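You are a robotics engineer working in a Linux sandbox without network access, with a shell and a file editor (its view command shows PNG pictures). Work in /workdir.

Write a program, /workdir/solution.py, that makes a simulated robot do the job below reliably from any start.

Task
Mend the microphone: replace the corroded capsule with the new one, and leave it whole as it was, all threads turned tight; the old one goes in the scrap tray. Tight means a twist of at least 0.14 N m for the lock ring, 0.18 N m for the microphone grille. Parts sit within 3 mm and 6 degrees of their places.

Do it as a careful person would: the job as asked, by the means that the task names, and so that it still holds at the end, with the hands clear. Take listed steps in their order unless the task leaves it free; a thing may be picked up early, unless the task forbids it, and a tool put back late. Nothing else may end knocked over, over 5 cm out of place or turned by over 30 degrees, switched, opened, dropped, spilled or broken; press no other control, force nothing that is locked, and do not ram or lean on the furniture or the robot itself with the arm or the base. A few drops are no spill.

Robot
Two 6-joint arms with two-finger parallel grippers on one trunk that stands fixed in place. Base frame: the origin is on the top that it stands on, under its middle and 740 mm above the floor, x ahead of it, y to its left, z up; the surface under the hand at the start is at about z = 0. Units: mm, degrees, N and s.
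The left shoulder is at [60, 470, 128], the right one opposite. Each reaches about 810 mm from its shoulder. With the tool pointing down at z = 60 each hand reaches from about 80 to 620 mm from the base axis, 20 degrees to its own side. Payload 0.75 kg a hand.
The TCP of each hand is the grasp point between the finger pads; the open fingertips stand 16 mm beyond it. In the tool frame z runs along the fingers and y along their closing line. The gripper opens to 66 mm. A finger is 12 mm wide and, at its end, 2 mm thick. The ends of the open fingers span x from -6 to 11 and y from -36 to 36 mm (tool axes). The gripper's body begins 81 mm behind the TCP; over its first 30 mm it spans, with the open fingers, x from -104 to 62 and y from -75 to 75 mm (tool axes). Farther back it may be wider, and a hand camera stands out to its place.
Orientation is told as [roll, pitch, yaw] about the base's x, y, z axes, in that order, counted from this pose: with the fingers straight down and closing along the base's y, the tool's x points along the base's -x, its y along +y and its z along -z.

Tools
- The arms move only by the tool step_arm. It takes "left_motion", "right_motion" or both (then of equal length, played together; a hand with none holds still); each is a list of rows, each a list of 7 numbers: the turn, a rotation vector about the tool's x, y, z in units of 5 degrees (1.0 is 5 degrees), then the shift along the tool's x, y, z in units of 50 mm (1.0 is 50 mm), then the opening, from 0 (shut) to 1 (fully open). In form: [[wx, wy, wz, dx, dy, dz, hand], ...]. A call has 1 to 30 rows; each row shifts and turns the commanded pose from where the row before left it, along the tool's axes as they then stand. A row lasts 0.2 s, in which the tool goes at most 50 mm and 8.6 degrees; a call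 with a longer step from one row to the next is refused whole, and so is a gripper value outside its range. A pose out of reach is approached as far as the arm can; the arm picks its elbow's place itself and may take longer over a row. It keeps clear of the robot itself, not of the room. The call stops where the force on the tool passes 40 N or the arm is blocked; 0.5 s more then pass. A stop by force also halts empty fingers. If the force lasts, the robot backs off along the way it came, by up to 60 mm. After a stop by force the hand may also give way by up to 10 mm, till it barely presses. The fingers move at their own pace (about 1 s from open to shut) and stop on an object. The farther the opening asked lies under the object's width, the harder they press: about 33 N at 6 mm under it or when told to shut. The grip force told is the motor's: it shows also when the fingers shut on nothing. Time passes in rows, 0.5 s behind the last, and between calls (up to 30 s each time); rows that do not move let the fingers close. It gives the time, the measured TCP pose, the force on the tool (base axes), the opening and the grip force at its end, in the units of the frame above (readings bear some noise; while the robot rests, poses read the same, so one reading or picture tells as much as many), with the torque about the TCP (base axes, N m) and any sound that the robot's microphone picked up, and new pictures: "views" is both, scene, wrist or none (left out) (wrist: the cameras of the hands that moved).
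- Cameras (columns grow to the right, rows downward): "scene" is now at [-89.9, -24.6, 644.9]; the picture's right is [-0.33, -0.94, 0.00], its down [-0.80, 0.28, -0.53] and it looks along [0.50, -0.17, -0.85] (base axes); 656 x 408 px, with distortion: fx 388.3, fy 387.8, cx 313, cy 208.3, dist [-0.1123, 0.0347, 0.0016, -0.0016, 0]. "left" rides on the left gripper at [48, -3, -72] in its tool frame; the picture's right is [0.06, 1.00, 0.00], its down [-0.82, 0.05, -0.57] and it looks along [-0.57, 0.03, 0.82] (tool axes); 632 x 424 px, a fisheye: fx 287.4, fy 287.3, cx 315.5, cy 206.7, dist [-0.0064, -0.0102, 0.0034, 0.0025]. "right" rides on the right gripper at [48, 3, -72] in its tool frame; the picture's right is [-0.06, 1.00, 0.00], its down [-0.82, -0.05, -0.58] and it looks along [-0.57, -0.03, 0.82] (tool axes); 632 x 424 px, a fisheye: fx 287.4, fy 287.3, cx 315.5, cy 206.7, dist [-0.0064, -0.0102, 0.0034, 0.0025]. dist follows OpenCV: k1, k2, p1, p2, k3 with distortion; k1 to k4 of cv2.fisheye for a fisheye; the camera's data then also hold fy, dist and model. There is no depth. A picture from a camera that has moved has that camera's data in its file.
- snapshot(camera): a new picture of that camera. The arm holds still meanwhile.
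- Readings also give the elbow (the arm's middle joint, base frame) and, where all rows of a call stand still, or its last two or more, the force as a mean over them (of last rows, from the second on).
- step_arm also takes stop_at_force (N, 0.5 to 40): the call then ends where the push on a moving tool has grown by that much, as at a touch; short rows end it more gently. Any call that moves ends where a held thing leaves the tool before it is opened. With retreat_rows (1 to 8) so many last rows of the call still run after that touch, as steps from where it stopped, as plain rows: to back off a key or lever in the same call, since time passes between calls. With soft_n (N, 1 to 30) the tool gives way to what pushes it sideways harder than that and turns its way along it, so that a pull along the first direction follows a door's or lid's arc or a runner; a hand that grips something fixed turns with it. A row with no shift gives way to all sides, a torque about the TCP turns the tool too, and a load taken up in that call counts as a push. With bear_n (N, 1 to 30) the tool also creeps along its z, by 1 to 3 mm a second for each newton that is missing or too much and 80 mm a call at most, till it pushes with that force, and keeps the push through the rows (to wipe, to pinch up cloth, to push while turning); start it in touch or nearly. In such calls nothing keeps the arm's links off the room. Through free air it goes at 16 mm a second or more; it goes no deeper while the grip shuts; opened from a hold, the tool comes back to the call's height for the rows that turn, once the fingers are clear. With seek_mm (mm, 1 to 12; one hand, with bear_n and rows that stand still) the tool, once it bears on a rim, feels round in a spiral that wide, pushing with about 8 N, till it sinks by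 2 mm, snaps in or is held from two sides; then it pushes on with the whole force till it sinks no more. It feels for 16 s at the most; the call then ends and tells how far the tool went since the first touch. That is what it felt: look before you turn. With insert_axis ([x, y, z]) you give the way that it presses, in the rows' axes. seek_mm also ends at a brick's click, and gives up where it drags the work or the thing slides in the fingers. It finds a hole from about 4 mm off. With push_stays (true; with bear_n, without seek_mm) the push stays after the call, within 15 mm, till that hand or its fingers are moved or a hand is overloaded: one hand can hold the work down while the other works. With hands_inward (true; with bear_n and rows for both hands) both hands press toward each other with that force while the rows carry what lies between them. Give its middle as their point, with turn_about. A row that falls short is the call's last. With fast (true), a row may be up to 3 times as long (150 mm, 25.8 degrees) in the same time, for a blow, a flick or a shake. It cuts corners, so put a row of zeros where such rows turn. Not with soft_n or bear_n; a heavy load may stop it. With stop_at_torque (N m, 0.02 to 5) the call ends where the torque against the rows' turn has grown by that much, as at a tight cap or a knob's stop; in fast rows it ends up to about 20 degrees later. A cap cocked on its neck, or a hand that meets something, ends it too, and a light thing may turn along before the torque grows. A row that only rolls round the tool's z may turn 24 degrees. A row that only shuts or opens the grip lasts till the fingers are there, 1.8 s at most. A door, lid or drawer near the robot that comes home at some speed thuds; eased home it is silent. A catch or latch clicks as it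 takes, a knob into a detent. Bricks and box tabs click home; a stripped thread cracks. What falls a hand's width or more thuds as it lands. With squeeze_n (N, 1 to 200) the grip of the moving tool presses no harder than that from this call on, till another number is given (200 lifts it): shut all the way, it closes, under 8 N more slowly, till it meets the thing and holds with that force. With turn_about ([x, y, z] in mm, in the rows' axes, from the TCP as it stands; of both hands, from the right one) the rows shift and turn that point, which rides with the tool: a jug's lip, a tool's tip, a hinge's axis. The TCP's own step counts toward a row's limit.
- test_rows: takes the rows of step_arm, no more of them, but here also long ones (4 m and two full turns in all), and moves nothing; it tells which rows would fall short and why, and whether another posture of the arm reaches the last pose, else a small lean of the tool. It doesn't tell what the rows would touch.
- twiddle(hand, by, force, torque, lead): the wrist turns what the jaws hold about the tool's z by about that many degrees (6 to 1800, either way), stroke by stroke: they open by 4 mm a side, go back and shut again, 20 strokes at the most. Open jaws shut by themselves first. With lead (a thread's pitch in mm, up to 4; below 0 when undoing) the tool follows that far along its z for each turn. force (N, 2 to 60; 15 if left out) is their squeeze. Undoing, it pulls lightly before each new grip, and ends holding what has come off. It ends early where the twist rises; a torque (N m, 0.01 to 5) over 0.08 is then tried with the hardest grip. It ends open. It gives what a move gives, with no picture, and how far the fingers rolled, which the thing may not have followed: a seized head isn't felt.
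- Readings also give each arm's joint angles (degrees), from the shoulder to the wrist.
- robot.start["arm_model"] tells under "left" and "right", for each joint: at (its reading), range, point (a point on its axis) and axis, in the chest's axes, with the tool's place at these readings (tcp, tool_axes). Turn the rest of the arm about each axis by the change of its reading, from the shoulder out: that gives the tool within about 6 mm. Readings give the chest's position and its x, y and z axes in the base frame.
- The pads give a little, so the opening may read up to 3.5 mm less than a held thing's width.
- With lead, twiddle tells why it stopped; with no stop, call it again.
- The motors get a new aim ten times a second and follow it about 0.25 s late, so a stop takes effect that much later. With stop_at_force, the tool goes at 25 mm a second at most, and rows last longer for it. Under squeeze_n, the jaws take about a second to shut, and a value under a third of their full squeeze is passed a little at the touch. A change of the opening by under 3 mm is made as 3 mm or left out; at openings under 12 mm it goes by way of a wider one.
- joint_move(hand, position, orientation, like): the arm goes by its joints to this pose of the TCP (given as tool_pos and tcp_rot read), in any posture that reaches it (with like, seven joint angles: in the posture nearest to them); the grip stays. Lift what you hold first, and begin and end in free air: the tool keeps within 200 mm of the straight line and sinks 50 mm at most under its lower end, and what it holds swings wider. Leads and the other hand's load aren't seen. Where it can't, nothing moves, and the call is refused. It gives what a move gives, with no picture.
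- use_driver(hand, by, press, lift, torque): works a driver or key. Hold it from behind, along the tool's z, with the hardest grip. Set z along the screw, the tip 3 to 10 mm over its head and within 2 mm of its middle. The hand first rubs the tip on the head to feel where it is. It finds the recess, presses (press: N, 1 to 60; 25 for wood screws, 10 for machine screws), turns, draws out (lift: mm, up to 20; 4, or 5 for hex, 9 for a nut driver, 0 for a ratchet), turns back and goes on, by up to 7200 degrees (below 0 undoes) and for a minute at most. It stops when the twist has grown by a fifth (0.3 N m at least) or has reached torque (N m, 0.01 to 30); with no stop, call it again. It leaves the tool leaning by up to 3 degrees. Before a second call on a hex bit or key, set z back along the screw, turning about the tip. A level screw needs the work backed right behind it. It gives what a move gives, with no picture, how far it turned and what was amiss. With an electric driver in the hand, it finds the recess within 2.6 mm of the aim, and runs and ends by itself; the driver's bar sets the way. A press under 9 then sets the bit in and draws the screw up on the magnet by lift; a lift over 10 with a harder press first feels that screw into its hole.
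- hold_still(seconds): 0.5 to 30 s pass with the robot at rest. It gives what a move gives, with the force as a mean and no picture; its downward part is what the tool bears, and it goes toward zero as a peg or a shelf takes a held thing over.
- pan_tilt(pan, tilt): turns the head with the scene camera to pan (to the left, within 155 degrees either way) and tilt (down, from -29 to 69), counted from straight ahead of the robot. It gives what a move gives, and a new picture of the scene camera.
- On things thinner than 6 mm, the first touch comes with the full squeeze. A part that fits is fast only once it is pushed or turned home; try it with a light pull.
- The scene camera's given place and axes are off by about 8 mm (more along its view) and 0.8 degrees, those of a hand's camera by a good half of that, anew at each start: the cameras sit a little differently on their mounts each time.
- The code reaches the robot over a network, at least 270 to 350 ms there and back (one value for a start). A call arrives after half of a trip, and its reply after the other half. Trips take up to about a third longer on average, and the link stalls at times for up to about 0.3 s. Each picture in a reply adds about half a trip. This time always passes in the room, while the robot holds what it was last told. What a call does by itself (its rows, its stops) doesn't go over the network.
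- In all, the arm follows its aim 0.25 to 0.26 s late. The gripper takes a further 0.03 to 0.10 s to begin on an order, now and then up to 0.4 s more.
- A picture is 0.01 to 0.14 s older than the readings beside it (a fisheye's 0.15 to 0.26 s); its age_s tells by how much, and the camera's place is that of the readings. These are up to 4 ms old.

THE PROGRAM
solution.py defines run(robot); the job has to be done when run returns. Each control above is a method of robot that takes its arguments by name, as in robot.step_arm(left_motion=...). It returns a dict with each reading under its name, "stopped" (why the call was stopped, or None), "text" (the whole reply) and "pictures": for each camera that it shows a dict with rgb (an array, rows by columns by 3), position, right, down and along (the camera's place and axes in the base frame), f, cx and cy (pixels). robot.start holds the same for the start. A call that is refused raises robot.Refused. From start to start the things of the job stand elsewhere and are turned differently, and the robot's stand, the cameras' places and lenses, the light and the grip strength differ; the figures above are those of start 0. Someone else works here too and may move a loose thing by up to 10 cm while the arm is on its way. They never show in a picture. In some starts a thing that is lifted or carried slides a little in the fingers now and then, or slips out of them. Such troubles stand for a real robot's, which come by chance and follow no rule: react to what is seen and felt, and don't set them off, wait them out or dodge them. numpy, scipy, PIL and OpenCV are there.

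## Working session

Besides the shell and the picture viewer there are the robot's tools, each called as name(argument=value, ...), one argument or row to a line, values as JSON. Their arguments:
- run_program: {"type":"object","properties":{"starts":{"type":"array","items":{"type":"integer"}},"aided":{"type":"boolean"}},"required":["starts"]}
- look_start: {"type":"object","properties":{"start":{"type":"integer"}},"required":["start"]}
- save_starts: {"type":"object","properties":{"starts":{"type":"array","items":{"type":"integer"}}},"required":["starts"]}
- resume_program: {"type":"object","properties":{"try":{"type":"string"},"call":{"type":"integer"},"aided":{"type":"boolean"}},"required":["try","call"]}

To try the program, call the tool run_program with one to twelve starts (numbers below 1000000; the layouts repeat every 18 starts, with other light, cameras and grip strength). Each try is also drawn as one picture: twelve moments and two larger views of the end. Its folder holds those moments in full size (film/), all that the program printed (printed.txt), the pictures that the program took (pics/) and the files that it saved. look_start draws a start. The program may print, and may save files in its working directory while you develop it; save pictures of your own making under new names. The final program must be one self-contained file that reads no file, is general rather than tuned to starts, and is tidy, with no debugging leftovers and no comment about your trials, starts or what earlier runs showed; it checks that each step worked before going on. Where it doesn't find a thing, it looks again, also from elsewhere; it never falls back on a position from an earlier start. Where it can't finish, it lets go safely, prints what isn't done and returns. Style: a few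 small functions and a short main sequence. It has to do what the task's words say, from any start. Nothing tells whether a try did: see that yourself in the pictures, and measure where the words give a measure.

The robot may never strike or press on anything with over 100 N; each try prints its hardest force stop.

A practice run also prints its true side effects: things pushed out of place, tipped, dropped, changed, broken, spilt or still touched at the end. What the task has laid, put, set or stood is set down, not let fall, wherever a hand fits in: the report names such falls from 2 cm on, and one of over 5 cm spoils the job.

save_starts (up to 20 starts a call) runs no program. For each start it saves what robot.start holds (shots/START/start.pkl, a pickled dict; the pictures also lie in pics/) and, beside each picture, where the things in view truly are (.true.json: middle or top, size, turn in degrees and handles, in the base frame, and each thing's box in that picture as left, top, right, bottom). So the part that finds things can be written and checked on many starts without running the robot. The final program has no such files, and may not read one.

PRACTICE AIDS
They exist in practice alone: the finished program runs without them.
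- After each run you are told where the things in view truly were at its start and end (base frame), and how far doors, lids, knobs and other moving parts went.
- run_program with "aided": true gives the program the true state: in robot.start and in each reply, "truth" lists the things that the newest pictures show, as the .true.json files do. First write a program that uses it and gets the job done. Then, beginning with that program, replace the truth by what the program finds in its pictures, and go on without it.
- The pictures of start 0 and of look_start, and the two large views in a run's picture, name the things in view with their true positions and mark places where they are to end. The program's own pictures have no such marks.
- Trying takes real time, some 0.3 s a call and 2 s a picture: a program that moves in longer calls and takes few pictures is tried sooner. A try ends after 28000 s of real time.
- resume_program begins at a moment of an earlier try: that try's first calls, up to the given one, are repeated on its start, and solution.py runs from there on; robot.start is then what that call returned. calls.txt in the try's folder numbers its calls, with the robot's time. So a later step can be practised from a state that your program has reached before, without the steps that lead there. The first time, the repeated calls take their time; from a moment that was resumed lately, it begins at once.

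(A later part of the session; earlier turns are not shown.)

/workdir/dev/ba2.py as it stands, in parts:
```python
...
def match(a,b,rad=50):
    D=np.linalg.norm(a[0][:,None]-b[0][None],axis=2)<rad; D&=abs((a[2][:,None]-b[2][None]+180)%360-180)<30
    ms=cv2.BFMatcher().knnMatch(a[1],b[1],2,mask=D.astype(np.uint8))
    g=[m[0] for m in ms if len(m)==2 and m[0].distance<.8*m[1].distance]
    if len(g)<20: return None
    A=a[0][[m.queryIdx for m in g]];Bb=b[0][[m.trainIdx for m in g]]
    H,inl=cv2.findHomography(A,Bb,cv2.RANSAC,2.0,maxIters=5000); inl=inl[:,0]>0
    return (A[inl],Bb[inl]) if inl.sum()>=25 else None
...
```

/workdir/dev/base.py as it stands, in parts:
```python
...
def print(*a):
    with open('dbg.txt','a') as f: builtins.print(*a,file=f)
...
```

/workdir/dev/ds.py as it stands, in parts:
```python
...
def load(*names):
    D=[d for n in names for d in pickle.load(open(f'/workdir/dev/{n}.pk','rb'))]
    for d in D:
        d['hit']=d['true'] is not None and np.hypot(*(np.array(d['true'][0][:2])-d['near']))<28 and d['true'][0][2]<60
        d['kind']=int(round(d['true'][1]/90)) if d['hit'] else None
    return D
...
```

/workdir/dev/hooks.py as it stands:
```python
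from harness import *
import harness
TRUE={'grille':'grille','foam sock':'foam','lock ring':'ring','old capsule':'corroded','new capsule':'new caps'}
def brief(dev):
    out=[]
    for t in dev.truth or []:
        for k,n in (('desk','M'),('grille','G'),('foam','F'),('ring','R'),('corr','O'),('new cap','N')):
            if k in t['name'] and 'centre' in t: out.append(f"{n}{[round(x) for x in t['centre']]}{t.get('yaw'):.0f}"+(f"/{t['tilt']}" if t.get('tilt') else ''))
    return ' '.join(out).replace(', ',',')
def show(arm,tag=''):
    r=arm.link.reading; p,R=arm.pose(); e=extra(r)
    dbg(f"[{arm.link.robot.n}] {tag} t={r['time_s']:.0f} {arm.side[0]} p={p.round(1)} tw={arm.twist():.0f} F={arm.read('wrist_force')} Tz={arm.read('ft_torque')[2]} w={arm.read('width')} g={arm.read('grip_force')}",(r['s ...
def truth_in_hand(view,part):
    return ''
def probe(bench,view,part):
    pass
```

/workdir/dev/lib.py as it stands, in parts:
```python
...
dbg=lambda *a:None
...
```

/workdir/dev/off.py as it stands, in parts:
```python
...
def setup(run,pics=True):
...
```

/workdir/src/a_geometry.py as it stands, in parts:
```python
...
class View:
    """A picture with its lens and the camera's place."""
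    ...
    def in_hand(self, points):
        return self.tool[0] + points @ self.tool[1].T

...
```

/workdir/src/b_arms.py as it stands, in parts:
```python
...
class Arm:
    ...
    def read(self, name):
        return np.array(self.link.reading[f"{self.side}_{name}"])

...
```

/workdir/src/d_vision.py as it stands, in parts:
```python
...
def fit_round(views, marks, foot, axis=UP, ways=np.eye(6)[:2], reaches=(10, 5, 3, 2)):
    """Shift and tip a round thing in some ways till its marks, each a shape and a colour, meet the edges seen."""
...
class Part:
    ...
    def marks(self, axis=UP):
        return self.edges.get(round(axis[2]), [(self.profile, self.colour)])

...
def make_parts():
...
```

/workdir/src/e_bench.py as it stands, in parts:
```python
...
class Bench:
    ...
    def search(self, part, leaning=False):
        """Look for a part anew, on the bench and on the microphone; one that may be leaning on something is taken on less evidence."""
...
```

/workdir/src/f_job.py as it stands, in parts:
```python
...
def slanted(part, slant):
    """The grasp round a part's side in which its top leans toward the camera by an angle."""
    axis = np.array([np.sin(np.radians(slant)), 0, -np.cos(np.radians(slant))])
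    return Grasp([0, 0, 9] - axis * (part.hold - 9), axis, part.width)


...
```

View /workdir/pics/s.png

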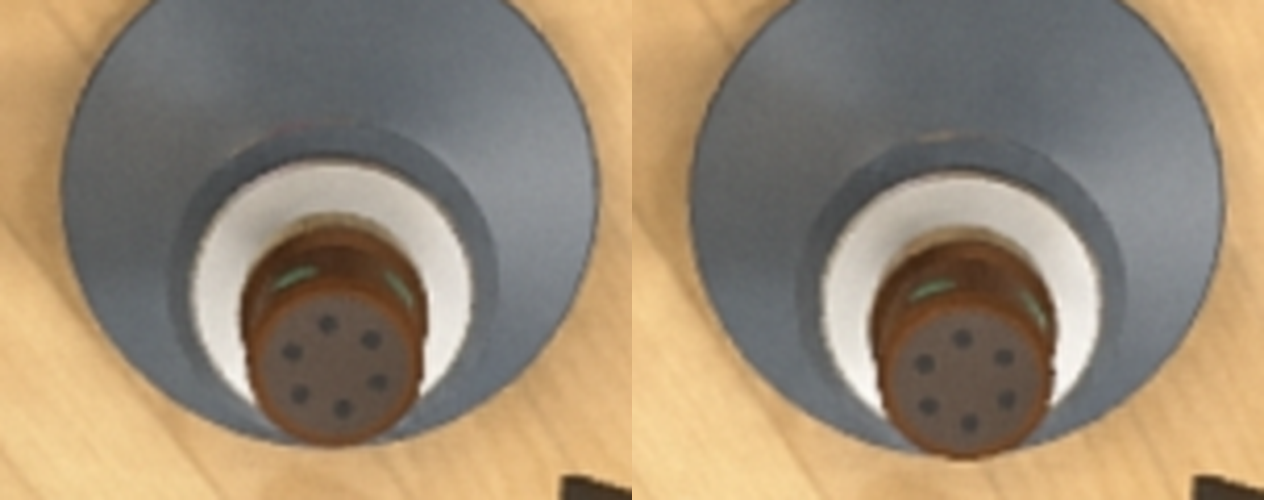

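```bash
cd /workdir && grep -n -B3 "mounted old capsule 0" runs/045_start2006/dbg.txt | cut -c1-190 | head -50; cat > /tmp/ms2.py <<'E'
import glob,re,collections,numpy as np
D=collections.defaultdict(list)
for f in sorted(glob.glob('/workdir/runs/0[2-5][0-9]_*/dbg.txt')):
    last=''
    for l in open(f):
        if re.match(r'\s+\[\d+\] \d+_',l): last=l
        m=re.match(r'\s+mounted (old capsule|new capsule) (\d+) likeness (\S+) edges (\S+) \[(.*)\]',l)
        if m:
            key='O' if m[1][0]=='o' else 'N'
            t=re.search(key+r'\[(-?\d+),(-?\d+),(-?\d+)\]',last)
            there=bool(t and 120<int(t[3])<135)
            D[m[1],there,m[2]].append((float(m[3]),float(m[4]),f.split('/')[3],m[5]))
for k,v in sorted(D.items()):
    a=np.array([r[:2] for r in v]); print(k,len(v),'like',np.percentile(a[:,0],[0,3,50,97,100]).round(2),'edges',np.percentile(a[:,1],[0,3,50,97,100]).round(2),'sum',np.percentile(a.sum(1),[0,3,50,97,100]).round(2))
E
python /tmp/ms2.py
```

```text
79-CARRY old capsule right -15 [292.  -8. 109.] [0. 0. 1.] -> [ 276. -184.    4.] [0. 0. 1.]
80-      [197] 233_right M[288,-9,60]-115 N[132,38,18]-101 F[132,-164,15]-94 R[289,-10,138]64/28 G[154,-65,34]-55 O[288,-9,127]-114
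81-   mic [290.12  -7.27] moved [-1.88  0.73] 0.81
82:   mounted old capsule 0 likeness -0.0 edges 0.31 [-0.97  0.56 -1.94]
--
95-   inspect old capsule [ 324. -132.    0.] -> -0.03 [ 303.74 -136.72   42.49] [ 0.  0. -1.]
96-      [219] 258_right M[288,-9,60]-115 N[132,38,18]-101 F[132,-164,15]-94 R[289,-10,138]64/28 G[154,-65,34]-55 O[288,-9,127]-114
97-   mic [290.1   -7.85] moved [-1.9   0.15] 0.81
98:   mounted old capsule 0 likeness 0.1 edges 0.28 [-2.55  1.33 -6.71]
--
111-   blob [352. 204.   0.] 0.059808433
112-      [253] 295_right M[288,-9,60]-115 N[132,38,18]-101 F[132,-164,15]-94 R[289,-10,138]64/28 G[154,-65,34]-55 O[288,-9,127]-114
113-   mic [290.26  -7.91] moved [-1.74  0.09] 0.79
114:   mounted old capsule 0 likeness 0.1 edges 0.26 [-2.68  1.35 -6.08]
--
117-[259] stroked t=496 r p=[291.4  -8.3 146.7] tw=90 F=[2.3 5.2 5.1] Tz=0.02 w=38.4 g=2.4  
118-      [263] 305_right M[288,-9,60]-115 N[132,38,18]-101 F[132,-164,15]-94 R[289,-9,138]65/29 G[154,-65,34]-55 O[288,-8,127]-113
119-   mic [289.67  -8.41] moved [-0.59 -0.5 ] 0.81
120:   mounted old capsule 0 likeness 0.18 edges 0.35 [ 0.06  0.11 -0.96]
--
130-   inspect old capsule [ 324. -128.    0.] -> 0.05 [ 304.11 -135.34   47.47] [ 0.  0. -1.]
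131-      [285] 329_right M[288,-9,60]-115 N[132,38,18]-101 F[132,-164,15]-94 R[289,-9,138]65/29 G[154,-65,34]-55 O[288,-8,127]-113
132-   mic [290.1   -7.65] moved [-1.9   0.35] 0.82
133:   mounted old capsule 0 likeness 0.12 edges 0.28 [-2.29  1.09 -3.34]
--
146-   blob [ 336. -116.    0.] 0.06499699
147-      [319] 365_right M[288,-9,60]-115 N[132,38,18]-101 F[132,-164,15]-94 R[289,-9,138]65/29 G[154,-65,34]-55 O[288,-8,127]-113
148-   mic [289.96  -7.77] moved [-2.04  0.23] 0.79
149:   mounted old capsule 0 likeness 0.05 edges 0.27 [-2.14  0.99 -5.71]
('new capsule', False, '0') 10 like [0.07 0.08 0.15 0.21 0.23] edges [0.18 0.19 0.22 0.74 0.93] sum [0.27 0.28 0.38 0.86 1.02]
('new capsule', False, '16') 10 like [0.   0.   0.16 0.2  0.21] edges [0.05 0.09 0.22 0.27 0.28] sum [0.06 0.11 0.38 0.46 0.46]
('new capsule', False, '8') 10 like [0.09 0.1  0.17 0.21 0.22] edges [0.2  0.2  0.24 0.79 0.95] sum [0.35 0.36 0.41 0.9  1.04]
('new capsule', True, '0') 94 like [0.21 0.22 0.32 0.59 0.63] edges [0.45 0.49 1.   1.   1.  ] sum [0.99 1.08 1.3  1.4  1.43]
('new capsule', True, '16') 1 like [0.02 0.02 0.02 0.02 0.02] edges [0.47 0.47 0.47 0.47 0.47] sum [0.49 0.49 0.49 0.49 0.49]
('new capsule', True, '8') 1 like [0.21 0.21 0.21 0.21 0.21] edges [1. 1. 1. 1. 1.] sum [1.21 1.21 1.21 1.21 1.21]
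('old capsule', True, '0') 110 like [0.   0.1  0.3  0.45 0.48] edges [0.26 0.28 0.77 0.91 0.96] sum [0.31 0.39 1.06 1.31 1.31]
('old capsule', True, '16') 12 like [-0.03 -0.02  0.08  0.22  0.23] edges [0.12 0.12 0.26 0.35 0.37] sum [0.09 0.12 0.36 0.52 0.55]
('old capsule', True, '8') 12 like [-0.01  0.01  0.1   0.22  0.23] edges [0.21 0.21 0.25 0.55 0.64] sum [0.27 0.27 0.36 0.67 0.73]
```

```bash
cd /workdir && cat >> /tmp/ms2.py <<'E'
for k,v in sorted(D.items()):
    if not k[1]:
        for r in v:
            if r[1]>0.26: print(k,r)
for r in D['old capsule',True,'0']:
    if r[1]<0.55 or r[0]<0.15: print(r)
E
python /tmp/ms2.py | tail -n +10
```

```text
('new capsule', False, '0') (0.09, 0.93, '034_start3', ' 0.25  0.08 -1.71')
('new capsule', False, '16') (0.17, 0.28, '045_start2008', ' 1.78  1.   -0.05')
('new capsule', False, '8') (0.18, 0.35, '033_start2', '-0.35 -0.09 -6.3 ')
('new capsule', False, '8') (0.09, 0.95, '034_start3', ' 0.25  0.08 -1.71')
('new capsule', False, '8') (0.14, 0.27, '045_start2008', '-2.7  -1.51 -0.86')
(0.15, 0.26, '038_start39', ' 0.27 -0.07 -0.73')
(0.21, 0.38, '038_start39', ' 0.05  0.01 -0.49')
(0.24, 0.34, '038_start39', '-0.18 -0.05 -0.88')
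(-0.0, 0.31, '045_start2006', '-0.97  0.56 -1.94')
(0.1, 0.28, '045_start2006', '-2.55  1.33 -6.71')
(0.1, 0.26, '045_start2006', '-2.68  1.35 -6.08')
(0.18, 0.35, '045_start2006', ' 0.06  0.11 -0.96')
(0.12, 0.28, '045_start2006', '-2.29  1.09 -3.34')
(0.05, 0.27, '045_start2006', '-2.14  0.99 -5.71')
(0.28, 0.52, '049_start2009', '-0.48  0.23  2.25')
(0.43, 0.48, '050_start2017', '-0.54  0.23 -0.03')
(0.14, 0.82, '054_start2001', '-0.41  0.14  2.56')
(0.23, 0.45, '059_start3012', ' 0.29 -0.13  1.78')
(0.1, 0.54, '059_start3014', ' 0.35 -0.21 -0.82')
(0.1, 0.63, '059_start3014', ' 0.37 -0.17 -0.38')
(0.13, 0.76, '059_start3014', ' 0.37 -0.18 -0.89')
(0.36, 0.4, '059_start3016', ' 0.53  0.31 -0.9 ')
(0.32, 0.42, '059_start3016', '-0.67 -0.39 -0.5 ')
```

```bash
cd /workdir && cat > /tmp/ih.py <<'E'
import glob,re,collections,numpy as np,sys
D=collections.defaultdict(list)
for f in sorted(glob.glob('/workdir/runs/03[5-9]_*/dbg.txt')+glob.glob('/workdir/runs/0[4-9][0-9]_*/dbg.txt')):
    cur=None
    L=open(f).read().split('\n')
    for i,l in enumerate(L):
        if l.startswith('CARRY'):
            m=re.match(r'CARRY (grille|foam sock|lock ring|old capsule|new capsule) (\w+) (\S+) \[.*?\] \[(.*?)\] -> \[\s*(\S+)\s+(\S+)\s+(\S+)\s*\]',l)
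            cur=m and dict(part=m[1],slant=m[3],mic=float(m[7])>90,up=float(m[4].split()[2])>0.9)
        elif cur and 'in hand' in l and 'true-tcp' in l and cur['up']:
            m=re.search(r'(\d\.\d+) shift \[(.*?)\] pitch (\S+) .*array\(\[(.*?)\]\), (\d+)',l)
            low=next((re.search(r'lowered (\S+)',x)[1] for x in L[i:i+8] if 'lowered' in x),None)
            if m: D[cur['part']].append((f.split('/')[3],cur['slant'],cur['mic'],float(m[1]),[float(x) for x in m[2].split()],float(m[3]),float(m[4].split(',')[2]),int(m[5]),low))
            cur=None
for k,v in D.items():
    if k=='lock ring': continue
    t=np.median([r[6] for r in v]); print(k,len(v),'median true z',t)
    for r in v:
        if (abs(r[4][2])>4 and r[3]>0.75) or r[6]<t-5.5: print('    ',r)
E
python /tmp/ih.py
```

```text
grille 133 median true z -0.21
     ('035_start33', '0', False, 0.22, [2.15, 0.78, 3.28], 6.7, -13.33, 10, '2.2')
     ('038_start40', '0', True, 0.15, [-4.16, 0.6, -5.86], -12.0, -32.84, 0, '0.2')
     ('038_start40', '0', False, 0.18, [-6.63, 0.91, 5.61], 0.9, -32.56, 0, '0.2')
     ('045_start2003', '0', False, 0.47, [-0.74, 0.02, 3.53], -3.9, -8.38, 10, '10.6')
     ('054_start2005', '0', False, 0.4, [0.94, 1.04, 10.66], 6.3, -10.82, 8, '0.6')
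old capsule 75 median true z -18.51
     ('037_start1001', '0', False, 0.88, [3.88, 0.86, -5.6], 1.3, -19.73, 0, '-0.1')
     ('037_start1017', '0', False, 0.77, [4.42, 0.57, -5.58], 0.7, -20.09, 0, '-0.1')
     ('038_start40', '0', False, 0.78, [5.2, 0.59, -6.21], 0.7, -16.31, 0, '0.3')
     ('040_start2000', '0', False, 0.88, [4.89, 0.19, -5.21], 1.2, -17.14, 0, '0.8')
     ('045_start2003', '0', False, 0.86, [3.69, 0.65, -5.55], 0.1, -17.36, 0, '-0.2')
     ('049_start2002', '0', False, 0.79, [3.35, 0.84, -6.34], -0.1, -19.42, 0, '0.4')
     ('049_start2003', '0', False, 0.79, [3.45, 0.59, -6.37], 0.9, -16.21, 1, '-0.6')
     ('050_start2010', '0', False, 0.78, [6.3, 0.04, -5.59], 2.8, -18.31, 1, '0.6')
     ('050_start2011', '0', False, 0.83, [3.78, 0.46, -5.64], -0.5, -17.67, 1, '0.4')
     ('050_start2012', '0', False, 0.8, [3.59, -0.13, -4.94], -0.3, -19.35, 1, '0.7')
     ('050_start2013', '0', False, 0.77, [5.77, 1.32, -7.89], 2.2, -18.99, 1, '-0.8')
     ('050_start2016', '0', False, 0.78, [5.65, 0.08, -5.83], 2.1, -20.76, 0, '-0.2')
     ('054_start2000', '0', False, 0.79, [3.9, -0.1, -5.17], 0.1, -18.3, 1, '0.9')
     ('054_start2006', '0', False, 0.82, [6.83, 1.05, -7.77], 2.2, -17.34, 0, '-0.8')
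     ('056_start3006', '0', False, 0.76, [7.16, 0.63, -7.14], 3.2, -15.05, 0, '-0.2')
new capsule 63 median true z -18.36
     ('035_start20', '0', True, 0.96, [1.0, 1.07, 4.42], 2.1, -23.41, 1, '4.3')
     ('038_start36', '-15', True, 0.81, [-2.16, 0.49, 4.21], -0.1, -19.33, 0, '1.7')
     ('038_start52', '0', True, 0.84, [6.95, 0.58, -5.3], 7.2, -17.97, 1, '-0.0')
     ('045_start2002', '-15', True, 0.82, [3.99, 0.49, -5.53], 1.2, -18.34, 1, '0.3')
     ('049_start2002', '-15', True, 0.81, [5.62, 0.49, -7.44], 1.8, -18.83, 1, '-0.4')
     ('050_start2011', '0', True, 0.52, [-10.2, 4.79, 94.32], 44.3, -32.99, 2, '19.0')
     ('054_start2001', '0', True, 0.98, [-1.48, 0.63, 4.57], -0.7, -22.01, 1, '2.7')
     ('054_start2002', '-15', True, 0.77, [5.28, 0.51, -6.62], 1.9, -19.88, 1, '1.0')
     ('059_start3015', '0', True, 0.98, [-0.35, 0.04, 11.98], 1.4, -27.75, 1, '11.0')
     ('059_start3015', '0', False, 0.82, [-33.21, 0.04, -11.25], -63.6, -24.13, 6, '6.5')
     ('059_start3020', '0', True, 0.16, [-7.67, -0.86, -25.08], -34.0, -31.79, 1, '9.5')
foam sock 174 median true z -9.085
     ('037_start1019', '0', False, 0.77, [-1.91, 0.9, 4.7], -0.2, -11.46, 0, '-0.0')
     ('037_start1019', '0', False, 0.85, [-1.86, 0.92, 4.61], 0.1, -11.65, 0, '-0.0')
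     ('038_start46', '0', True, 0.82, [-1.62, 0.9, 4.26], 3.7, -9.96, 1, None)
     ('050_start2017', '0', True, 0.37, [4.01, -2.56, 6.27], 26.9, -19.41, 14, None)
     ('054_start2003', '0', True, 0.79, [-0.94, 0.48, 4.51], 4.3, -10.98, 1, None)
```

```bash
cd /workdir && cat src/a_geometry.py | sed -n 1,114p; cat dev/off.py dev/harness.py | head -120; sed -n 60,125p src/c_calibration.py
```

```text
from contextlib import suppress
from dataclasses import dataclass
from itertools import product
from typing import NamedTuple

import cv2
import numpy as np
from scipy.optimize import least_squares
from scipy.spatial import cKDTree
from scipy.spatial.transform import Rotation

UP = np.array([0.0, 0.0, 1.0])
JOINTS = [0, 1, 3, 4, 5, 6]
FINGERTIPS = np.array([[8.7, -32.6, 15.8], [8.7, 33.4, 15.8]])
SAFE, HOVER, MARGIN = 205.0, 66.0, 6.0
LIGHT, MEDIUM = 6, 10
PLAY = np.array([0.08, 0.55, 0.42, 0.12, 0.2, 0.1])


# ---------------------------------------------------------------- geometry

def turn(vector):
    return Rotation.from_rotvec(vector, degrees=True).as_matrix()


def turn_of(matrix):
    return Rotation.from_matrix(matrix).as_rotvec(degrees=True)


def unit(v):
    return v / np.linalg.norm(v, axis=-1, keepdims=True)


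def wrapped(angle):
    return (angle + 180) % 360 - 180


def apart(a, b):
    """Distance as seen from above."""
    return np.linalg.norm((a - b)[..., :2], axis=-1)


def level(p, z):
    return np.array([p[0], p[1], z], float)


def pointing(yaw, lean=0.0, sway=0.0):
    """Tool axes: fingers down, camera facing yaw, then leant ahead and swayed sideways."""
    return turn(UP * yaw) @ np.diag([-1.0, 1.0, -1.0]) @ turn([0, -lean, 0]) @ turn([sway, 0, 0])


def blur(image, sigma):
    return cv2.GaussianBlur(image, (0, 0), sigma)


class View:
    """A picture with its lens and the camera's place."""

    def __init__(self, picture):
        self.lens = picture
        self.rgb = np.asarray(picture["rgb"])
        self.smooth = blur(self.rgb.astype(np.float32), 0.8)
        self.place = np.array(picture["position"], float)
        self.axes = Rotation.from_matrix(np.array([picture[k] for k in ("right", "down", "along")]).T).as_matrix()
        self.focal = np.array([picture["f"], picture.get("fy", picture["f"])])
        self.centre = np.array([picture["cx"], picture["cy"]])
        self.dist = np.array(picture.get("dist", np.zeros(5)), float)
        self.fisheye = picture.get("model") == "fisheye"

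    def pixels(self, points):
        """Where points of the base frame show; far outside the picture if they don't."""
        x, y, z = np.moveaxis((points - self.place) @ self.axes, -1, 0)
        k, r = self.dist, np.hypot(x, y) + 1e-9
        t = np.arctan2(r, z)
        if self.fisheye:
            s = t * np.polyval([*k[3::-1], 1], t * t) / r
            uv = np.stack([x * s, y * s], -1)
        else:
            x, y = x / np.maximum(z, 1), y / np.maximum(z, 1)
            q = x * x + y * y
            s = np.polyval([k[4], k[1], k[0], 1], q)
            uv = np.stack([x * s + 2 * k[2] * x * y + k[3] * (q + 2 * x * x),
                           y * s + 2 * k[3] * x * y + k[2] * (q + 2 * y * y)], -1)
        return np.where((t < 1.08)[..., None], uv * self.focal + self.centre, -1e3)

    def rays(self, pixels):
        d = (np.atleast_2d(pixels) - self.centre) / self.focal
        if self.fisheye:
            r = t = np.linalg.norm(d, axis=1) + 1e-9
            for _ in range(6):
                t = r / np.polyval([*self.dist[3::-1], 1], t * t)
            local = np.c_[d * (np.sin(t) / r)[:, None], np.cos(t)]
        else:
            d = cv2.undistortPoints(d[:, None], np.eye(3), self.dist)[:, 0]
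            local = unit(np.c_[d, np.ones(len(d))])
        return local @ self.axes.T

    def on_level(self, pixels, z):
        rays = self.rays(pixels)
        return self.place + rays * ((z - self.place[2]) / rays[:, 2])[:, None]

    def in_hand(self, points):
        return self.tool[0] + points @ self.tool[1].T

    def sample(self, image, points):
        uv = self.pixels(points).astype(np.float32)
        return cv2.remap(image, uv[..., 0], uv[..., 1], cv2.INTER_LINEAR)


def level_grid(x0, x1, y0, y1, z, step=1.0):
    x, y = np.meshgrid(np.arange(x0, x1, step), np.arange(y0, y1, step), indexing="ij")
    return np.dstack([x, y, np.full(x.shape, float(z))])


import sys,os; sys.path.insert(0,'/workdir/dev')
from lib import *; from harness import *
def setup(run,pics=True):
    log=read_log('/workdir/runs/'+run)
    class Rb: start=fat(log[0][2])
    link=Link(Rb); arms=[Arm(link,s) for s in ('left','right')]; views=[]
    for i,(name,k,r) in enumerate(log[1:],1):
        if 'left_tool_pos' in r: link.reading=r
        for a in arms:
            if a.side in r['pictures'] and (pics is True or len(views)<18 or i in pics):
                v=a.view(fat(r)); v.n=i; v.truth=r.get('truth'); v.file=r['pictures'][a.side]['file']; views.append(v)
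    for a in arms: a.wood=wood_tint([v for v in views[:18] if v.arm is a])
    key='/workdir/dev/cache_%s.pk'%abs(int(Rb.start['pictures']['left']['rgb'].sum()))
    if not os.path.exists(key):
        calibrate(arms,views[:18]); pickle.dump([(a.offsets,a.mount) for a in arms],open(key,'wb'))
    for a,(o,m) in zip(arms,pickle.load(open(key,'rb'))):
        a.offsets,a.mount=o,m
    for v in views: v.arm.place_camera(v)
    return log,arms,views
PAL=np.array([(200,170,110),(60,140,70),(150,150,170),(255,230,0),(255,110,0),(220,0,0),(0,0,0),(0,0,255)],np.uint8)
def paint(v,items,scale=2,col=(0,255,0)):
    im=cv2.resize(v.rgb,None,fx=scale,fy=scale,interpolation=cv2.INTER_CUBIC)
    for shape,foot,axis in items:
        for u in outline(v,shape,foot,frame_of(axis))[1][::2]: cv2.circle(im,tuple(np.round(((u+.5)*scale-.5)*16).astype(int)),12,col,-1,cv2.LINE_AA,4)
    return im
def save(ims,cols,name='s'):
    ims=list(ims)+[np.zeros_like(ims[0])]*(-len(ims)%cols)
    Image.fromarray(np.vstack([np.hstack(ims[k:k+cols]) for k in range(0,len(ims),cols)])).save(f'/workdir/pics/{name}.png')
import os,glob,pickle,builtins,time
import numpy as np
from PIL import Image
np.set_printoptions(precision=2,suppress=True,linewidth=250)
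def dbg(*a):
    with open('dbg.txt','a') as f: builtins.print(*a,file=f)
def slim(r,files):
    d={k:v for k,v in r.items() if k!='pictures'}
    d['pictures']={c:{**{a:b for a,b in p.items() if a!='rgb'},'file':files.get(c)} for c,p in (r.get('pictures') or {}).items()}
    return d
def fat(r):
    d=dict(r); d['pictures']={c:{**p,'rgb':np.array(Image.open(p['file']).convert('RGB'))} for c,p in r['pictures'].items()}
    return d
def read_log(run):
    out=[]
    with open(run+'/log.pk','rb') as f:
        while True:
            try: out.append(pickle.load(f))
            except EOFError: return out
class Dev:
    """Logs every call; replays the first calls of an earlier try."""
    def __init__(s,robot,replay=None,upto=0):
        s.r=robot; s.Refused=robot.Refused if robot else Exception; s.n=0; s.old=read_log('/workdir/runs/'+replay)[:upto+1] if replay else []
        s.f=open('log.pk','wb')
        if s.old: s.start=fat(s.old[0][2]); s.put(s.old[0])
        else: s.start=robot.start; s.put(('start',{},slim(s.start,s.files(s.start))))
        s.last=s.start; s.truth=s.start.get('truth')
    def files(s,r):
        out={}
        for c,p in (r.get('pictures') or {}).items():
            fs=sorted(glob.glob(os.getcwd()+f'/pics/*_{c}.png'),key=lambda f:int(f.split('/')[-1].split('_')[0]))
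            out[c]=fs[-1] if fs else None
        return out
    def put(s,e): pickle.dump(e,s.f); s.f.flush()
    def __getattr__(s,n):
        def f(**k):
            if s.n+1<len(s.old):
                s.n+=1; e=s.old[s.n]
                if e[0]!=n: raise RuntimeError(f'replay mismatch at {s.n}: {e[0]} vs {n}')
                s.put(e)
                if 'refused' in e[2]: raise s.Refused(e[2]['refused'])
                r=fat(e[2])
            else:
                try: r=getattr(s.r,n)(**k)
                except s.Refused as x:
                    s.n+=1; s.put((n,k,{'refused':str(x),'pictures':{}})); dbg('REFUSED',s.n,n,x); raise
                s.n+=1; s.put((n,k,slim(r,s.files(r))))
            if 'left_tool_pos' in r: s.last=r
            if r.get('truth'): s.truth=r['truth']
            return r
        return f
def extra(r):
    return [l for l in r['text'].split('\n') if not l.startswith(('left_','right_','chest','head','time_s','left joints allow','right joints allow'))]
def show(arm,tag=''):
    r=arm.link.reading; p,R=arm.pose()
    dbg(f"[{arm.link.robot.n}] {tag} t={r['time_s']} p={p.round(1)} z={np.degrees(R[:2,2]).round(1)} yaw={np.degrees(np.arctan2(-R[1,0],-R[0,0])):.0f} F={arm.read('wrist_force')} T={arm.read('ft_torque')} w={arm.read('width')} g={arm.read('grip_force')}",r['stopped'] or '',extra(r) or '')
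def things(dev,*names):
    for t in dev.truth or []:
        if 'centre' in t and any(n in t['name'] for n in names or ('desk','grille','caps','ring','foam','wind')): dbg('    T',t['name'],t['centre'],t.get('size'),'yaw',t.get('yaw'),'tilt',t.get('tilt'))
def true_of(truth,name):
    return [t for t in truth if name in t['name'] and 'centre' in t][0]
    agree = cv2.findHomography(a[:, :2].copy(), b[:, :2].copy(), cv2.RANSAC, 2.0, maxIters=4000)[1].ravel() > 0
    return (a[agree], b[agree]) if agree.sum() >= 20 else none


def fingertip_corners(views):
    """Pixels of the two open fingertips' near corners, which stay put while all else changes."""
    light = np.percentile([v.rgb.max(2) for v in views], 70, axis=0).astype(np.float32)
    light = cv2.resize(light, None, fx=4, fy=4, interpolation=cv2.INTER_CUBIC)
    corners = []
    for side, guess in zip((-1, 1), views[0].pixels(views[0].in_hand(FINGERTIPS))):
        left, top = np.maximum(4 * (guess - 75), 0).astype(int)
        patch = light[top:top + 600, left:left + 600]
        dark = patch < np.mean(np.percentile(patch, [3, 55]))
        outline = max(cv2.findContours(dark.astype(np.uint8), cv2.RETR_EXTERNAL, cv2.CHAIN_APPROX_NONE)[0], key=cv2.contourArea)
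        outline = (outline[:, 0] + [left, top] + 0.5) / 4 - 0.5
        tip = outline[np.argmin(outline @ [0.6 * side, 1])]
        reach, inner = np.linalg.norm(outline - tip, axis=1), (outline - tip) @ [side, -0.6] < 0
        lines = [cv2.fitLine(outline[part].astype(np.float32), cv2.DIST_HUBER, 0, 0.01, 0.01).ravel()
                 for part in (inner & (reach > 3) & (reach < 17), ~inner & (reach > 6) & (reach < 35))]
        along = np.linalg.solve(np.c_[lines[0][:2], -lines[1][:2]], lines[1][2:] - lines[0][2:])[0]
        corners.append(lines[0][2:] + along * lines[0][:2])
    return np.array(corners)


def calibrate(arms, views):
    """Find each arm's joint offsets and camera mount from how the grain lines up between views, if enough of it does."""
    own = [[v for v in views if v.arm is arm] for arm in arms]
    for arm, seen in zip(arms, own):
        arm.wood = wood_tint(seen)
    marks = [grain_marks(v) for v in views]
    pairs = []
    for i in range(len(views)):
        for j in range(i):
            a, b = shared_marks(marks[i], marks[j])
            keep = np.linspace(0, len(a) - 1, min(len(a), 50)).astype(int)
            pairs += [(i, j, *(unit(x - views[n].place) @ views[n].axes for n, x in ((i, a[k]), (j, b[k])))) for k in keep]
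    if min(sum(arm in (views[i].arm, views[j].arm) for i, j, *_ in pairs) for arm in arms) < 600:
        return False
    first, second, first_rays, second_rays = map(np.array, zip(*pairs))
    tips = [(vs[0], fingertip_corners(vs)) for vs in own]
    mounts = [arm.mount for arm in arms]
    spread = np.tile([1.0, 0.5, 0.5, 2.5, 1.0, 2.5, 4, 4, 4, 0.4, 0.4, 0.4], len(arms))

    def apply(x):
        for arm, (place, axes), part in zip(arms, mounts, x.reshape(-1, 12)):
            arm.offsets, arm.mount = part[:6], (place + part[6:9], turn(part[9:]) @ axes)
        for view in views:
            view.arm.place_camera(view)

    def misses(x):
        apply(x)
        places, axes = np.array([v.place for v in views]), np.array([v.axes for v in views])
        sights = [(places[n], np.einsum("kij,kj->ki", axes[n], rays)) for n, rays in ((first, first_rays), (second, second_rays))]
        out = []
        for (eye, ray), (other_eye, other_ray) in (sights, sights[::-1]):
            out.append(unit(eye - ray * (eye[:, 2] / ray[:, 2])[:, None] - other_eye) - other_ray)
        return np.r_[200 * np.ravel(out), np.ravel([v.pixels(v.in_hand(FINGERTIPS)) - seen for v, seen in tips]), x / spread]

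    x = np.zeros(len(spread))
    for scale in (3.0, 0.5):
        x = least_squares(misses, x, loss="cauchy", f_scale=scale, x_scale=spread, max_nfev=25).x
    apply(x)
    dbg('calibration', np.median(abs(misses(x)[:-len(x)])), len(pairs), [(a.offsets.round(1), a.mount[0].round(1)) for a in arms])  # dbg
    return True
```

```bash
cd /workdir && grep -A22 "CARRY new capsule" runs/059_start3020/dbg.txt | grep -v "^      \[" | cut -c1-170 | head -40; cat dev/live.py
```

```text
CARRY new capsule left 0 [232.38 168.89  11.47] [0. 0. 1.] -> [188.12 -29.26 109.  ] [0. 0. 1.]
   part new capsule score 1.43 flipped 0.64 [232.75 168.91  11.47] [0. 0. 1.] moved [0.38 0.02]
[213] closed on new capsule t=381 l p=[232.7 168.6  46.4] tw=-4 F=[ 0.9 -2.8  3.7] Tz=-0.01 w=20.7 g=19.8  
   in hand new capsule 0.16 shift [ -7.67  -0.86 -25.08] pitch -34.0 ('true-tcp', array([ -6.7 ,   1.06, -31.79]), 1)
   mic [188.47 -29.38] moved [ 0.35 -0.11] 0.82
[220] entry t=391 l p=[188.2 -29.3 161.8] tw=2 F=[-1.2  2.3 -3.6] Tz=0.01 w=20.6 g=19.3  
[223] lowered 9.5 t=394 l p=[189.2 -30.8 153.4] tw=2 F=[ 0.  -1.2 12.7] Tz=0.01 w=20.7 g=19.1  
[224] entry t=395 l p=[188.3 -27.7 160.8] tw=2 F=[-3.7  8.4 -3.2] Tz=0.02 w=20.6 g=19.2  
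[227] lowered 8.9 t=399 l p=[188.8 -29.3 152.8] tw=2 F=[ 0.6 -6.9 14.2] Tz=0.01 w=20.7 g=19.4  
[233] entry t=405 l p=[188.7 -31.4 160.5] tw=2 F=[-0.3 -4.  -0.3] Tz=0.02 w=20.6 g=18.7  
[236] lowered 7.1 t=409 l p=[188.8 -31.9 151. ] tw=2 F=[ 1.6 -2.8 12.3] Tz=-0.06 w=20.9 g=19.4  
[238] entry t=411 l p=[190.7 -29.5 162.6] tw=1 F=[-0.4  2.8 -3.6] Tz=-0.01 w=20.6 g=19.7  
[241] lowered 6.9 t=414 l p=[189.4 -30.7 150.8] tw=2 F=[ 0.1 -4.3  9.4] Tz=0.02 w=20.6 g=19.3  
[251] entry t=425 l p=[190.1 -27.  161.9] tw=1 F=[ 0.7 -2.6  1.3] Tz=0.01 w=20.6 g=19.5  
[254] lowered 6.4 t=428 l p=[189.3 -29.9 150.3] tw=2 F=[ 1.  -6.8 12.1] Tz=0.0 w=20.6 g=19.4  
[259] entry t=433 l p=[190.5 -31.2 162.4] tw=1 F=[-2.3 10.2 -3.1] Tz=0.01 w=20.6 g=19.0  
[263] lowered 4.0 t=438 l p=[189.3 -32.1 148. ] tw=2 F=[-2.5  6.1 10.7] Tz=-0.01 w=20.9 g=19.7  
   mic [188.44 -29.29] moved [-0.03  0.09] 0.92
   mounted new capsule 0 likeness 0.35 edges 0.96 [0.71 0.16 2.26]
CARRY lock ring right 0 [  99.52 -225.15    0.  ] [0. 0. 1.] -> [188.44 -29.29 114.7 ] [0. 0. 1.]
import glob,sys,os,time,traceback
sys.path.insert(0,'/workdir/dev')
from hooks import *
for _f in sorted(glob.glob('/workdir/src/[a-z]_*.py')): exec(compile(open(_f).read(),_f,'exec'))
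_look=Arm.look
def _look2(self):
    v=_look(self); d=self.link.robot; v.truth=d.truth
    if d.truth: dbg(f'      [{d.n}] {os.path.basename(read_last(d))[:-4]}',brief(d))
    return v
def read_last(d): return d.files({'pictures':{c:0 for c in d.last['pictures']}}).popitem()[1] or ''
Arm.look=_look2
def truth_in_hand(view,part):
    t=[t for t in view.truth or [] if TRUE[part.name] in t['name'] and 'centre' in t]
    return ('true-tcp',np.array(t[0]['centre'])-view.tool[0],t[0].get('tilt')) if t else ''
def probe(bench,view,part):
    foot=level(bench.mic,part.seat); feet=foot+UP*np.arange(-6,25,1.0)[:,None]; s=likeness([view],part.skin,feet,UP)
    q,f,_=fit_round(view,part.marks,foot,ways=np.eye(6)[2:3],reaches=(6,3,2)); q3,f3,_=fit_round(view,part.marks,foot,ways=np.eye(6)[:3],reaches=(6,3,2))
    dbg('   probe',part.name,'likeness',s[6].round(2),'best',s.max().round(2),'at',s.argmax()-6,'| z fit',round(q,2),(f-foot)[2].round(1),'| xyz',round(q3,2),f3-foot)
_run=run
def run(robot,replay=None,upto=0):
    t=time.time(); dev=Dev(robot,replay,upto)
    try: _run(dev)
    except Exception: dbg(traceback.format_exc()); print(traceback.format_exc()[-600:])
    dbg('END calls',dev.n,'sim',dev.last['time_s'],'cpu',round(time.process_time()))
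```

```bash
cd /workdir && cat dev/lib.py; cat > dev/slide.py <<'E'
import sys,re,glob; sys.path.insert(0,'/workdir/dev')
from off import *
out=[]
for run in sys.argv[1:]:
    L=open(f'/workdir/runs/{run}/dbg.txt').read().split('\n'); cases=[]; cur=None
    for i,l in enumerate(L):
        m=re.match(r'CARRY (grille|foam sock|lock ring|old capsule|new capsule) (\w+) (\S+) \[.*?\] \[(.*?)\] ->',l)
        if m: cur=(m[1],m[3],float(m[4].split()[2]))
        elif 'in hand' in l and 'true-tcp' in l and cur and cur[2]>0.9:
            cases.append((int(re.search(r'\[(\d+)\]',L[i-1])[1]),cur[0],float(cur[1]),float(re.search(r'array\(\[(.*?)\]\)',l)[1].split(',')[2]))); cur=None
    log,arms,views=setup(run,{c[0] for c in cases})
    for n,name,slant,tz in cases:
        v=[v for v in views if v.n==n][0]
        for k in ('classes',):
            if hasattr(v,k): delattr(v,k)
        out.append((run,name,slant,tz,dict(lens={k:x for k,x in v.lens.items()},place=v.place,axes=v.axes,tool=v.tool,wood=v.arm.wood,file=v.file)))
pickle.dump(out,open('/tmp/slide_%s.pk'%sys.argv[1],'wb'))
E
(python dev/slide.py 059_start3015 059_start3020 050_start2011 035_start20 054_start2001 038_start36 038_start52 045_start2002 049_start2002 054_start2002 054_start2005 &
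python dev/slide.py 059_start3012 059_start3013 059_start3014 059_start3016 059_start3017 059_start3018 059_start3019 059_start3021 059_start3022 059_start3023 045_start2003 ; wait) 2>&1 | tail
```

```text
import glob,sys,os,time
dbg=lambda *a:None
for _f in sorted(glob.glob('/workdir/src/[a-z]_*.py')): exec(compile(open(_f).read(),_f,'exec'))
```

```bash
cd /workdir && cat > dev/slide2.py <<'E'
import sys,re,glob; sys.path.insert(0,'/workdir/dev')
from off import *
P={p.name:p for p in make_parts()}
cases=sum((pickle.load(open(f,'rb')) for f in glob.glob('/tmp/slide_*.pk')),[])
def mk(d):
    v=View(d['lens']); v.place,v.axes,v.tool=d['place'],d['axes'],d['tool']
    class A: wood=d['wood']
    v.arm=A; return v
if __name__=='__main__':
  for name in sys.argv[1:]:
    for run,n,slant,tz,d in cases:
        if n!=name: continue
        v=mk(d); part=P[n]; g=slanted(part,slant); p,axes=v.tool; foot=v.in_hand(g.foot); axis=axes@g.axis
        res=[]
        for s in (0,7,14):
            ways=np.c_[np.array([axis,axes[:,1]*0.2,np.cross(axis,axes[:,1])*0.2]),np.zeros((3,3))]
            q,f,_=fit_round([v],part.marks(),foot-axis*s,axis,ways,(8,5,3,2))
            res.append((q,(foot-f)@axis,np.linalg.norm(np.cross(f-foot,axis))))
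        print(run,n,slant,'true',round(tz,1),'|',' | '.join('%.2f %5.1f %4.1f'%r for r in res))
E
python dev/slide2.py "new capsule" "old capsule"
```

```text
059_start3012 new capsule -15.0 true -19.5 | 0.68  -1.4  2.5 | 0.68  -1.1  2.4 | 0.00  14.0  0.0
059_start3013 new capsule 0.0 true -18.2 | 0.96   0.1  1.9 | 0.96   0.0  1.9 | 0.66   4.6  4.2
059_start3014 new capsule 0.0 true -16.8 | 0.98  -0.5  2.1 | 1.00  -0.2  2.2 | 1.00  -0.4  2.1
059_start3016 new capsule 0.0 true -18.5 | 0.99   1.5  1.9 | 0.99   1.4  1.9 | 0.30  48.3 39.7
059_start3017 new capsule 0.0 true -19.2 | 0.85  -0.6  1.3 | 0.84  -0.4  1.3 | 0.45  19.8 16.2
059_start3018 new capsule 0.0 true -14.5 | 0.95  -3.7  1.6 | 0.93  -3.6  1.6 | 0.00  30.1 21.5
059_start3019 new capsule 0.0 true -22.3 | 0.85   3.9  0.8 | 0.87   3.9  0.8 | 0.86   3.9  0.8
059_start3021 new capsule 0.0 true -17.8 | 0.88  -1.7  0.9 | 0.88  -1.7  0.8 | 0.01  49.5 38.9
059_start3022 new capsule 0.0 true -21.3 | 0.89   3.6  2.0 | 0.88   3.6  2.0 | 0.44  12.6  9.4
059_start3023 new capsule 0.0 true -18.4 | 0.82   0.9  1.0 | 0.83   0.9  1.0 | 0.38   7.9  6.4
045_start2003 new capsule 0.0 true -18.1 | 0.96  -1.0  1.0 | 0.95  -1.0  1.0 | 0.77   3.8  3.6
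059_start3015 new capsule 0.0 true -27.8 | 0.95  10.3  1.9 | 0.95  10.3  1.9 | 0.95  10.3  1.9
059_start3015 new capsule 0.0 true -24.1 | 0.83   6.8  2.0 | 0.82   6.8  2.0 | 0.82   6.9  2.1
059_start3015 new capsule 0.0 true -17.9 | 0.92   0.6  1.7 | 0.92   0.6  1.7 | 0.00  81.9 56.1
059_start3020 new capsule 0.0 true -31.8 | 0.46  26.1  5.5 | 0.94  13.8  0.8 | 0.94  13.8  0.8
050_start2011 new capsule 0.0 true -33.0 | 0.56  21.0  4.5 | 0.79  12.4  0.9 | 0.80  12.4  0.9
035_start20 new capsule 0.0 true -23.4 | 0.95   5.6  2.4 | 0.94   5.6  2.4 | 1.00   5.9  2.5
054_start2001 new capsule 0.0 true -22.0 | 0.98   3.9  1.7 | 0.99   3.9  1.7 | 0.88   5.6  3.1
038_start36 new capsule -15.0 true -19.3 | 0.82   2.2  3.6 | 0.82   2.1  3.5 | 0.00  14.0  0.0
038_start52 new capsule 0.0 true -18.0 | 0.63  -1.2  0.7 | 0.65   0.0  0.9 | 0.57   5.6  4.5
045_start2002 new capsule -15.0 true -18.3 | 0.86  -3.5  4.4 | 0.96   0.8  1.1 | 0.00  14.0  0.0
049_start2002 new capsule -15.0 true -18.8 | 0.84  -4.6  4.7 | 0.83  -4.6  4.7 | 0.00  14.0  0.0
054_start2002 new capsule -15.0 true -19.9 | 0.78  -3.3  5.3 | 0.77  -3.2  5.2 | 0.00  14.0  0.0
054_start2005 new capsule 0.0 true -16.6 | 0.83  -2.7  1.0 | 0.83  -2.8  1.0 | 0.03  76.1 54.8
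059_start3012 old capsule 0.0 true -20.1 | 0.53  -0.2  0.4 | 0.53  -0.3  0.4 | 0.55  -0.4  0.5
059_start3013 old capsule -15.0 true -17.1 | 0.82  -4.6  3.0 | 0.77  -4.2  2.5 | 0.00  14.0  0.0
059_start3014 old capsule 0.0 true -18.5 | 0.62  -5.8  3.1 | 0.64  -5.9  3.1 | 0.03   7.7  4.9
059_start3016 old capsule -30.0 true -16.0 | 0.70  -1.4  1.1 | 0.00   7.0  0.0 | 0.09  13.2  4.8
059_start3017 old capsule 0.0 true -21.8 | 0.78  -1.5  2.5 | 0.78  -1.5  2.5 | 0.78  -1.5  2.5
059_start3018 old capsule 0.0 true -17.0 | 0.68  -7.5  4.6 | 0.67  -7.5  4.6 | 0.02  12.7  2.1
059_start3019 old capsule 0.0 true -20.6 | 0.68  -4.0  4.9 | 0.68  -4.1  4.9 | 0.04  -5.8 11.5
059_start3021 old capsule 0.0 true -19.3 | 0.64  -5.6  4.1 | 0.65  -5.5  4.1 | 0.55  -1.3  1.9
059_start3022 old capsule -15.0 true -19.2 | 0.67  -3.2  5.0 | 0.67  -3.2  5.0 | 0.00  19.2  1.2
059_start3023 old capsule 0.0 true -18.5 | 0.63  -5.3  2.8 | 0.61  -5.2  2.7 | 0.66  -4.6  2.2
045_start2003 old capsule 0.0 true -17.4 | 0.85  -7.0  3.2 | 0.84  -7.0  3.2 | 0.63  -2.9  1.3
059_start3015 old capsule 0.0 true -19.2 | 0.62  -5.7  3.0 | 0.62  -5.7  3.0 | 0.62  -5.7  3.0
059_start3020 old capsule 0.0 true -20.4 | 0.72  -4.4  4.3 | 0.72  -4.5  4.3 | 0.72  -4.4  4.3
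050_start2011 old capsule 0.0 true -17.7 | 0.84  -7.0  3.8 | 0.84  -7.0  3.8 | 0.00  21.6 14.7
035_start20 old capsule 0.0 true -23.2 | 0.57  -2.7  4.8 | 0.59  -2.7  4.8 | 0.59  -2.6  4.8
054_start2001 old capsule 0.0 true -18.7 | 0.55  -1.3  0.4 | 0.54  -1.5  0.3 | 0.24   8.8  4.3
038_start36 old capsule 0.0 true -17.9 | 0.55  -6.2  3.4 | 0.55  -6.2  3.4 | 0.09 -11.5 14.6
038_start52 old capsule -15.0 true -19.2 | 0.73  -1.2  2.5 | 0.74  -1.3  2.5 | 0.00  14.0  0.0
045_start2002 old capsule 0.0 true -16.7 | 0.66  -8.8  3.3 | 0.57  -6.7  1.9 | 0.05  -9.4  9.4
049_start2002 old capsule 0.0 true -19.4 | 0.80  -5.8  3.8 | 0.79  -5.8  3.8 | 0.88  -5.0  3.3
054_start2002 old capsule 0.0 true -18.9 | 0.56  -6.9  4.1 | 0.57  -6.9  4.1 | 0.08 -12.5 12.9
```

```bash
cd /workdir && for r in 148,154 186,210 217,220 235,241; do sed -n ${r}p runs/059_start3015/dbg.txt | sed -E 's/M\[[^ ]* //; s/ (F|R|G|O)\[[^ ]*//g' | cut -c1-190; echo; done
```

```text
CARRY new capsule right 45 [ 279.81 -308.48   13.  ] [-0.44 -0.9   0.  ] -> [ 280. -324.    0.] [0. 0. 1.]
      [318] 361_right N[268,-322,12]156/96
   part new capsule score 0.83 flipped 0 [ 278.2  -309.46   13.  ] [-0.42 -0.91  0.  ] moved [-1.61 -0.97]
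[323] closed on new capsule t=553 r p=[ 263.4 -341.3   20.4] tw=137 F=[-0.1 -0.4  1.7] Tz=0.02 w=20.8 g=19.5  
SETBACK a move was stopped: stopped in row 5 (right hand): the held thing left the tool; the commanded pose is now the measured one
[324] setback t=555 l p=[225.5 333.6 263.9] tw=-32 F=[-0.7 -1.  -0.3] Tz=0.02 w=66.0 g=0.1 stopped in row 5 (right hand): the held thing left the tool; 
[324] setback t=555 r p=[ 259.8 -339.8  120.2] tw=105 F=[0.6 1.  0.3] Tz=-0.06 w=0.0 g=21.5 stopped in row 5 (right hand): the held thing left the tool; 

CARRY new capsule right 0 [ 269.95 -323.13    0.63] [0. 0. 1.] -> [155.1  -84.48 109.  ] [0. 0. 1.]
      [397] 445_right N[218,-394,13]-18/96
   part new capsule score -0.21 flipped -0.17 [ 255.95 -337.13    0.63] [0. 0. 1.] moved [-14. -14.]
SETBACK the new capsule isn't where it was
[397] setback t=696 l p=[225.5 333.6 263.9] tw=-32 F=[0.3 0.5 0.2] Tz=-0.03 w=66.0 g=0.0  
[397] setback t=696 r p=[ 268.7 -324.8  101.1] tw=-0 F=[-0.7 -0.8  0.9] Tz=0.0 w=40.6 g=0.0  
      [401] 449_right N[218,-394,13]-18/96
      [405] 453_right N[218,-394,13]-18/96
      [409] 458_right N[218,-394,13]-18/96
   rest new capsule -0.23 -0.19 -0.29 -0.31 -0.30 -0.30
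   inspect new capsule [ 269.95 -323.13    0.63] -> -0.19 [ 251.29 -336.41   41.18] [ 0.  0. -1.]
fixtures [156. -84.   0.] 0.92029196 [ 140. -264.    0.] 0.5635036
   blob [ 216. -400.    0.] 0.74589825
      [421] 470_right N[218,-394,13]-18/96
      [425] 475_right N[218,-394,13]-18/96
      [429] 479_right N[218,-394,13]-18/96
   rest new capsule 0.07 0.60 1.21 0.73 1.02 0.72
   inspect new capsule [ 216. -400.    0.] -> 1.21 [ 231.19 -380.7    12.82] [-0.53 -0.85  0.  ]
CARRY new capsule right 90 [ 231.19 -380.7    12.82] [-0.53 -0.85  0.  ] -> [ 285.05 -328.15   13.  ] [-0.5  -0.87  0.  ]
      [433] 483_right N[218,-394,13]-18/96
   part new capsule score 0.97 flipped 0 [ 231.54 -380.92   12.82] [-0.56 -0.83  0.  ] moved [ 0.35 -0.22]
[437] closed on new capsule t=783 r p=[ 214.9 -404.2   20.2] tw=28 F=[3.4 1.9 3. ] Tz=0.02 w=20.8 g=19.2  
SETBACK a move was stopped: stopped in row 5 (right hand): the held thing left the tool; the commanded pose is now the measured one
[438] setback t=786 l p=[230.5 331.6 258. ] tw=-32 F=[ 0.3 -1.1 -0.5] Tz=0.0 w=66.0 g=0.0 stopped in row 5 (right hand): the held thing left the tool; 
[438] setback t=786 r p=[ 213.6 -407.6  128. ] tw=28 F=[0.8 0.3 0. ] Tz=0.01 w=0.0 g=22.1 stopped in row 5 (right hand): the held thing left the tool; 

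CARRY new capsule right -120 [ 210.15 -425.13   11.72] [-0.67 -0.75  0.  ] -> [ 312.62 -386.81   13.  ] [-0.69 -0.72  0.  ]
SETBACK a move was stopped: out of reach
[456] setback t=827 l p=[230.4 331.9 258.3] tw=-32 F=[ 0.2 -0.8 -0.7] Tz=-0.02 w=66.0 g=0.0 out of reach ['right hand out of reach, approached as far as the arm can: row 5 (row ']
[456] setback t=827 r p=[ 192.8 -441.9  101.3] tw=-168 F=[ 0.9 -0.1  2.2] Tz=0.03 w=41.2 g=0.1 out of reach ['right hand out of reach, approached as far as the arm can: row 5 (row ']

CARRY new capsule right end [ 210.66 -424.02   12.35] [-0.65 -0.76  0.  ] -> [ 312.62 -386.81   13.  ] [-0.69 -0.72  0.  ]
      [490] 543_right N[195,-436,13]122/96
   part new capsule score 1.5 flipped 0 [ 207.96 -424.36   12.35] [-0.59 -0.8   0.  ] moved [-2.7  -0.34]
[494] closed on new capsule t=907 r p=[ 201.6 -442.5   19.9] tw=160 F=[ 1.7 -0.2  1.5] Tz=0.04 w=35.6 g=18.1  
SETBACK a move was stopped: stopped in row 6 (right hand): the held thing left the tool; the commanded pose is now the measured one
[497] setback t=915 l p=[230.3 331.9 258.4] tw=-32 F=[ 0.7  0.4 -0.5] Tz=0.01 w=66.0 g=0.0 stopped in row 6 (right hand): the held thing left the tool; ['heard: thud']
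[497] setback t=915 r p=[ 292.8 -401.7   83.7] tw=101 F=[0.3 0.  2. ] Tz=-0.05 w=0.0 g=3.8 stopped in row 6 (right hand): the held thing left the tool; ['heard: thud']
```

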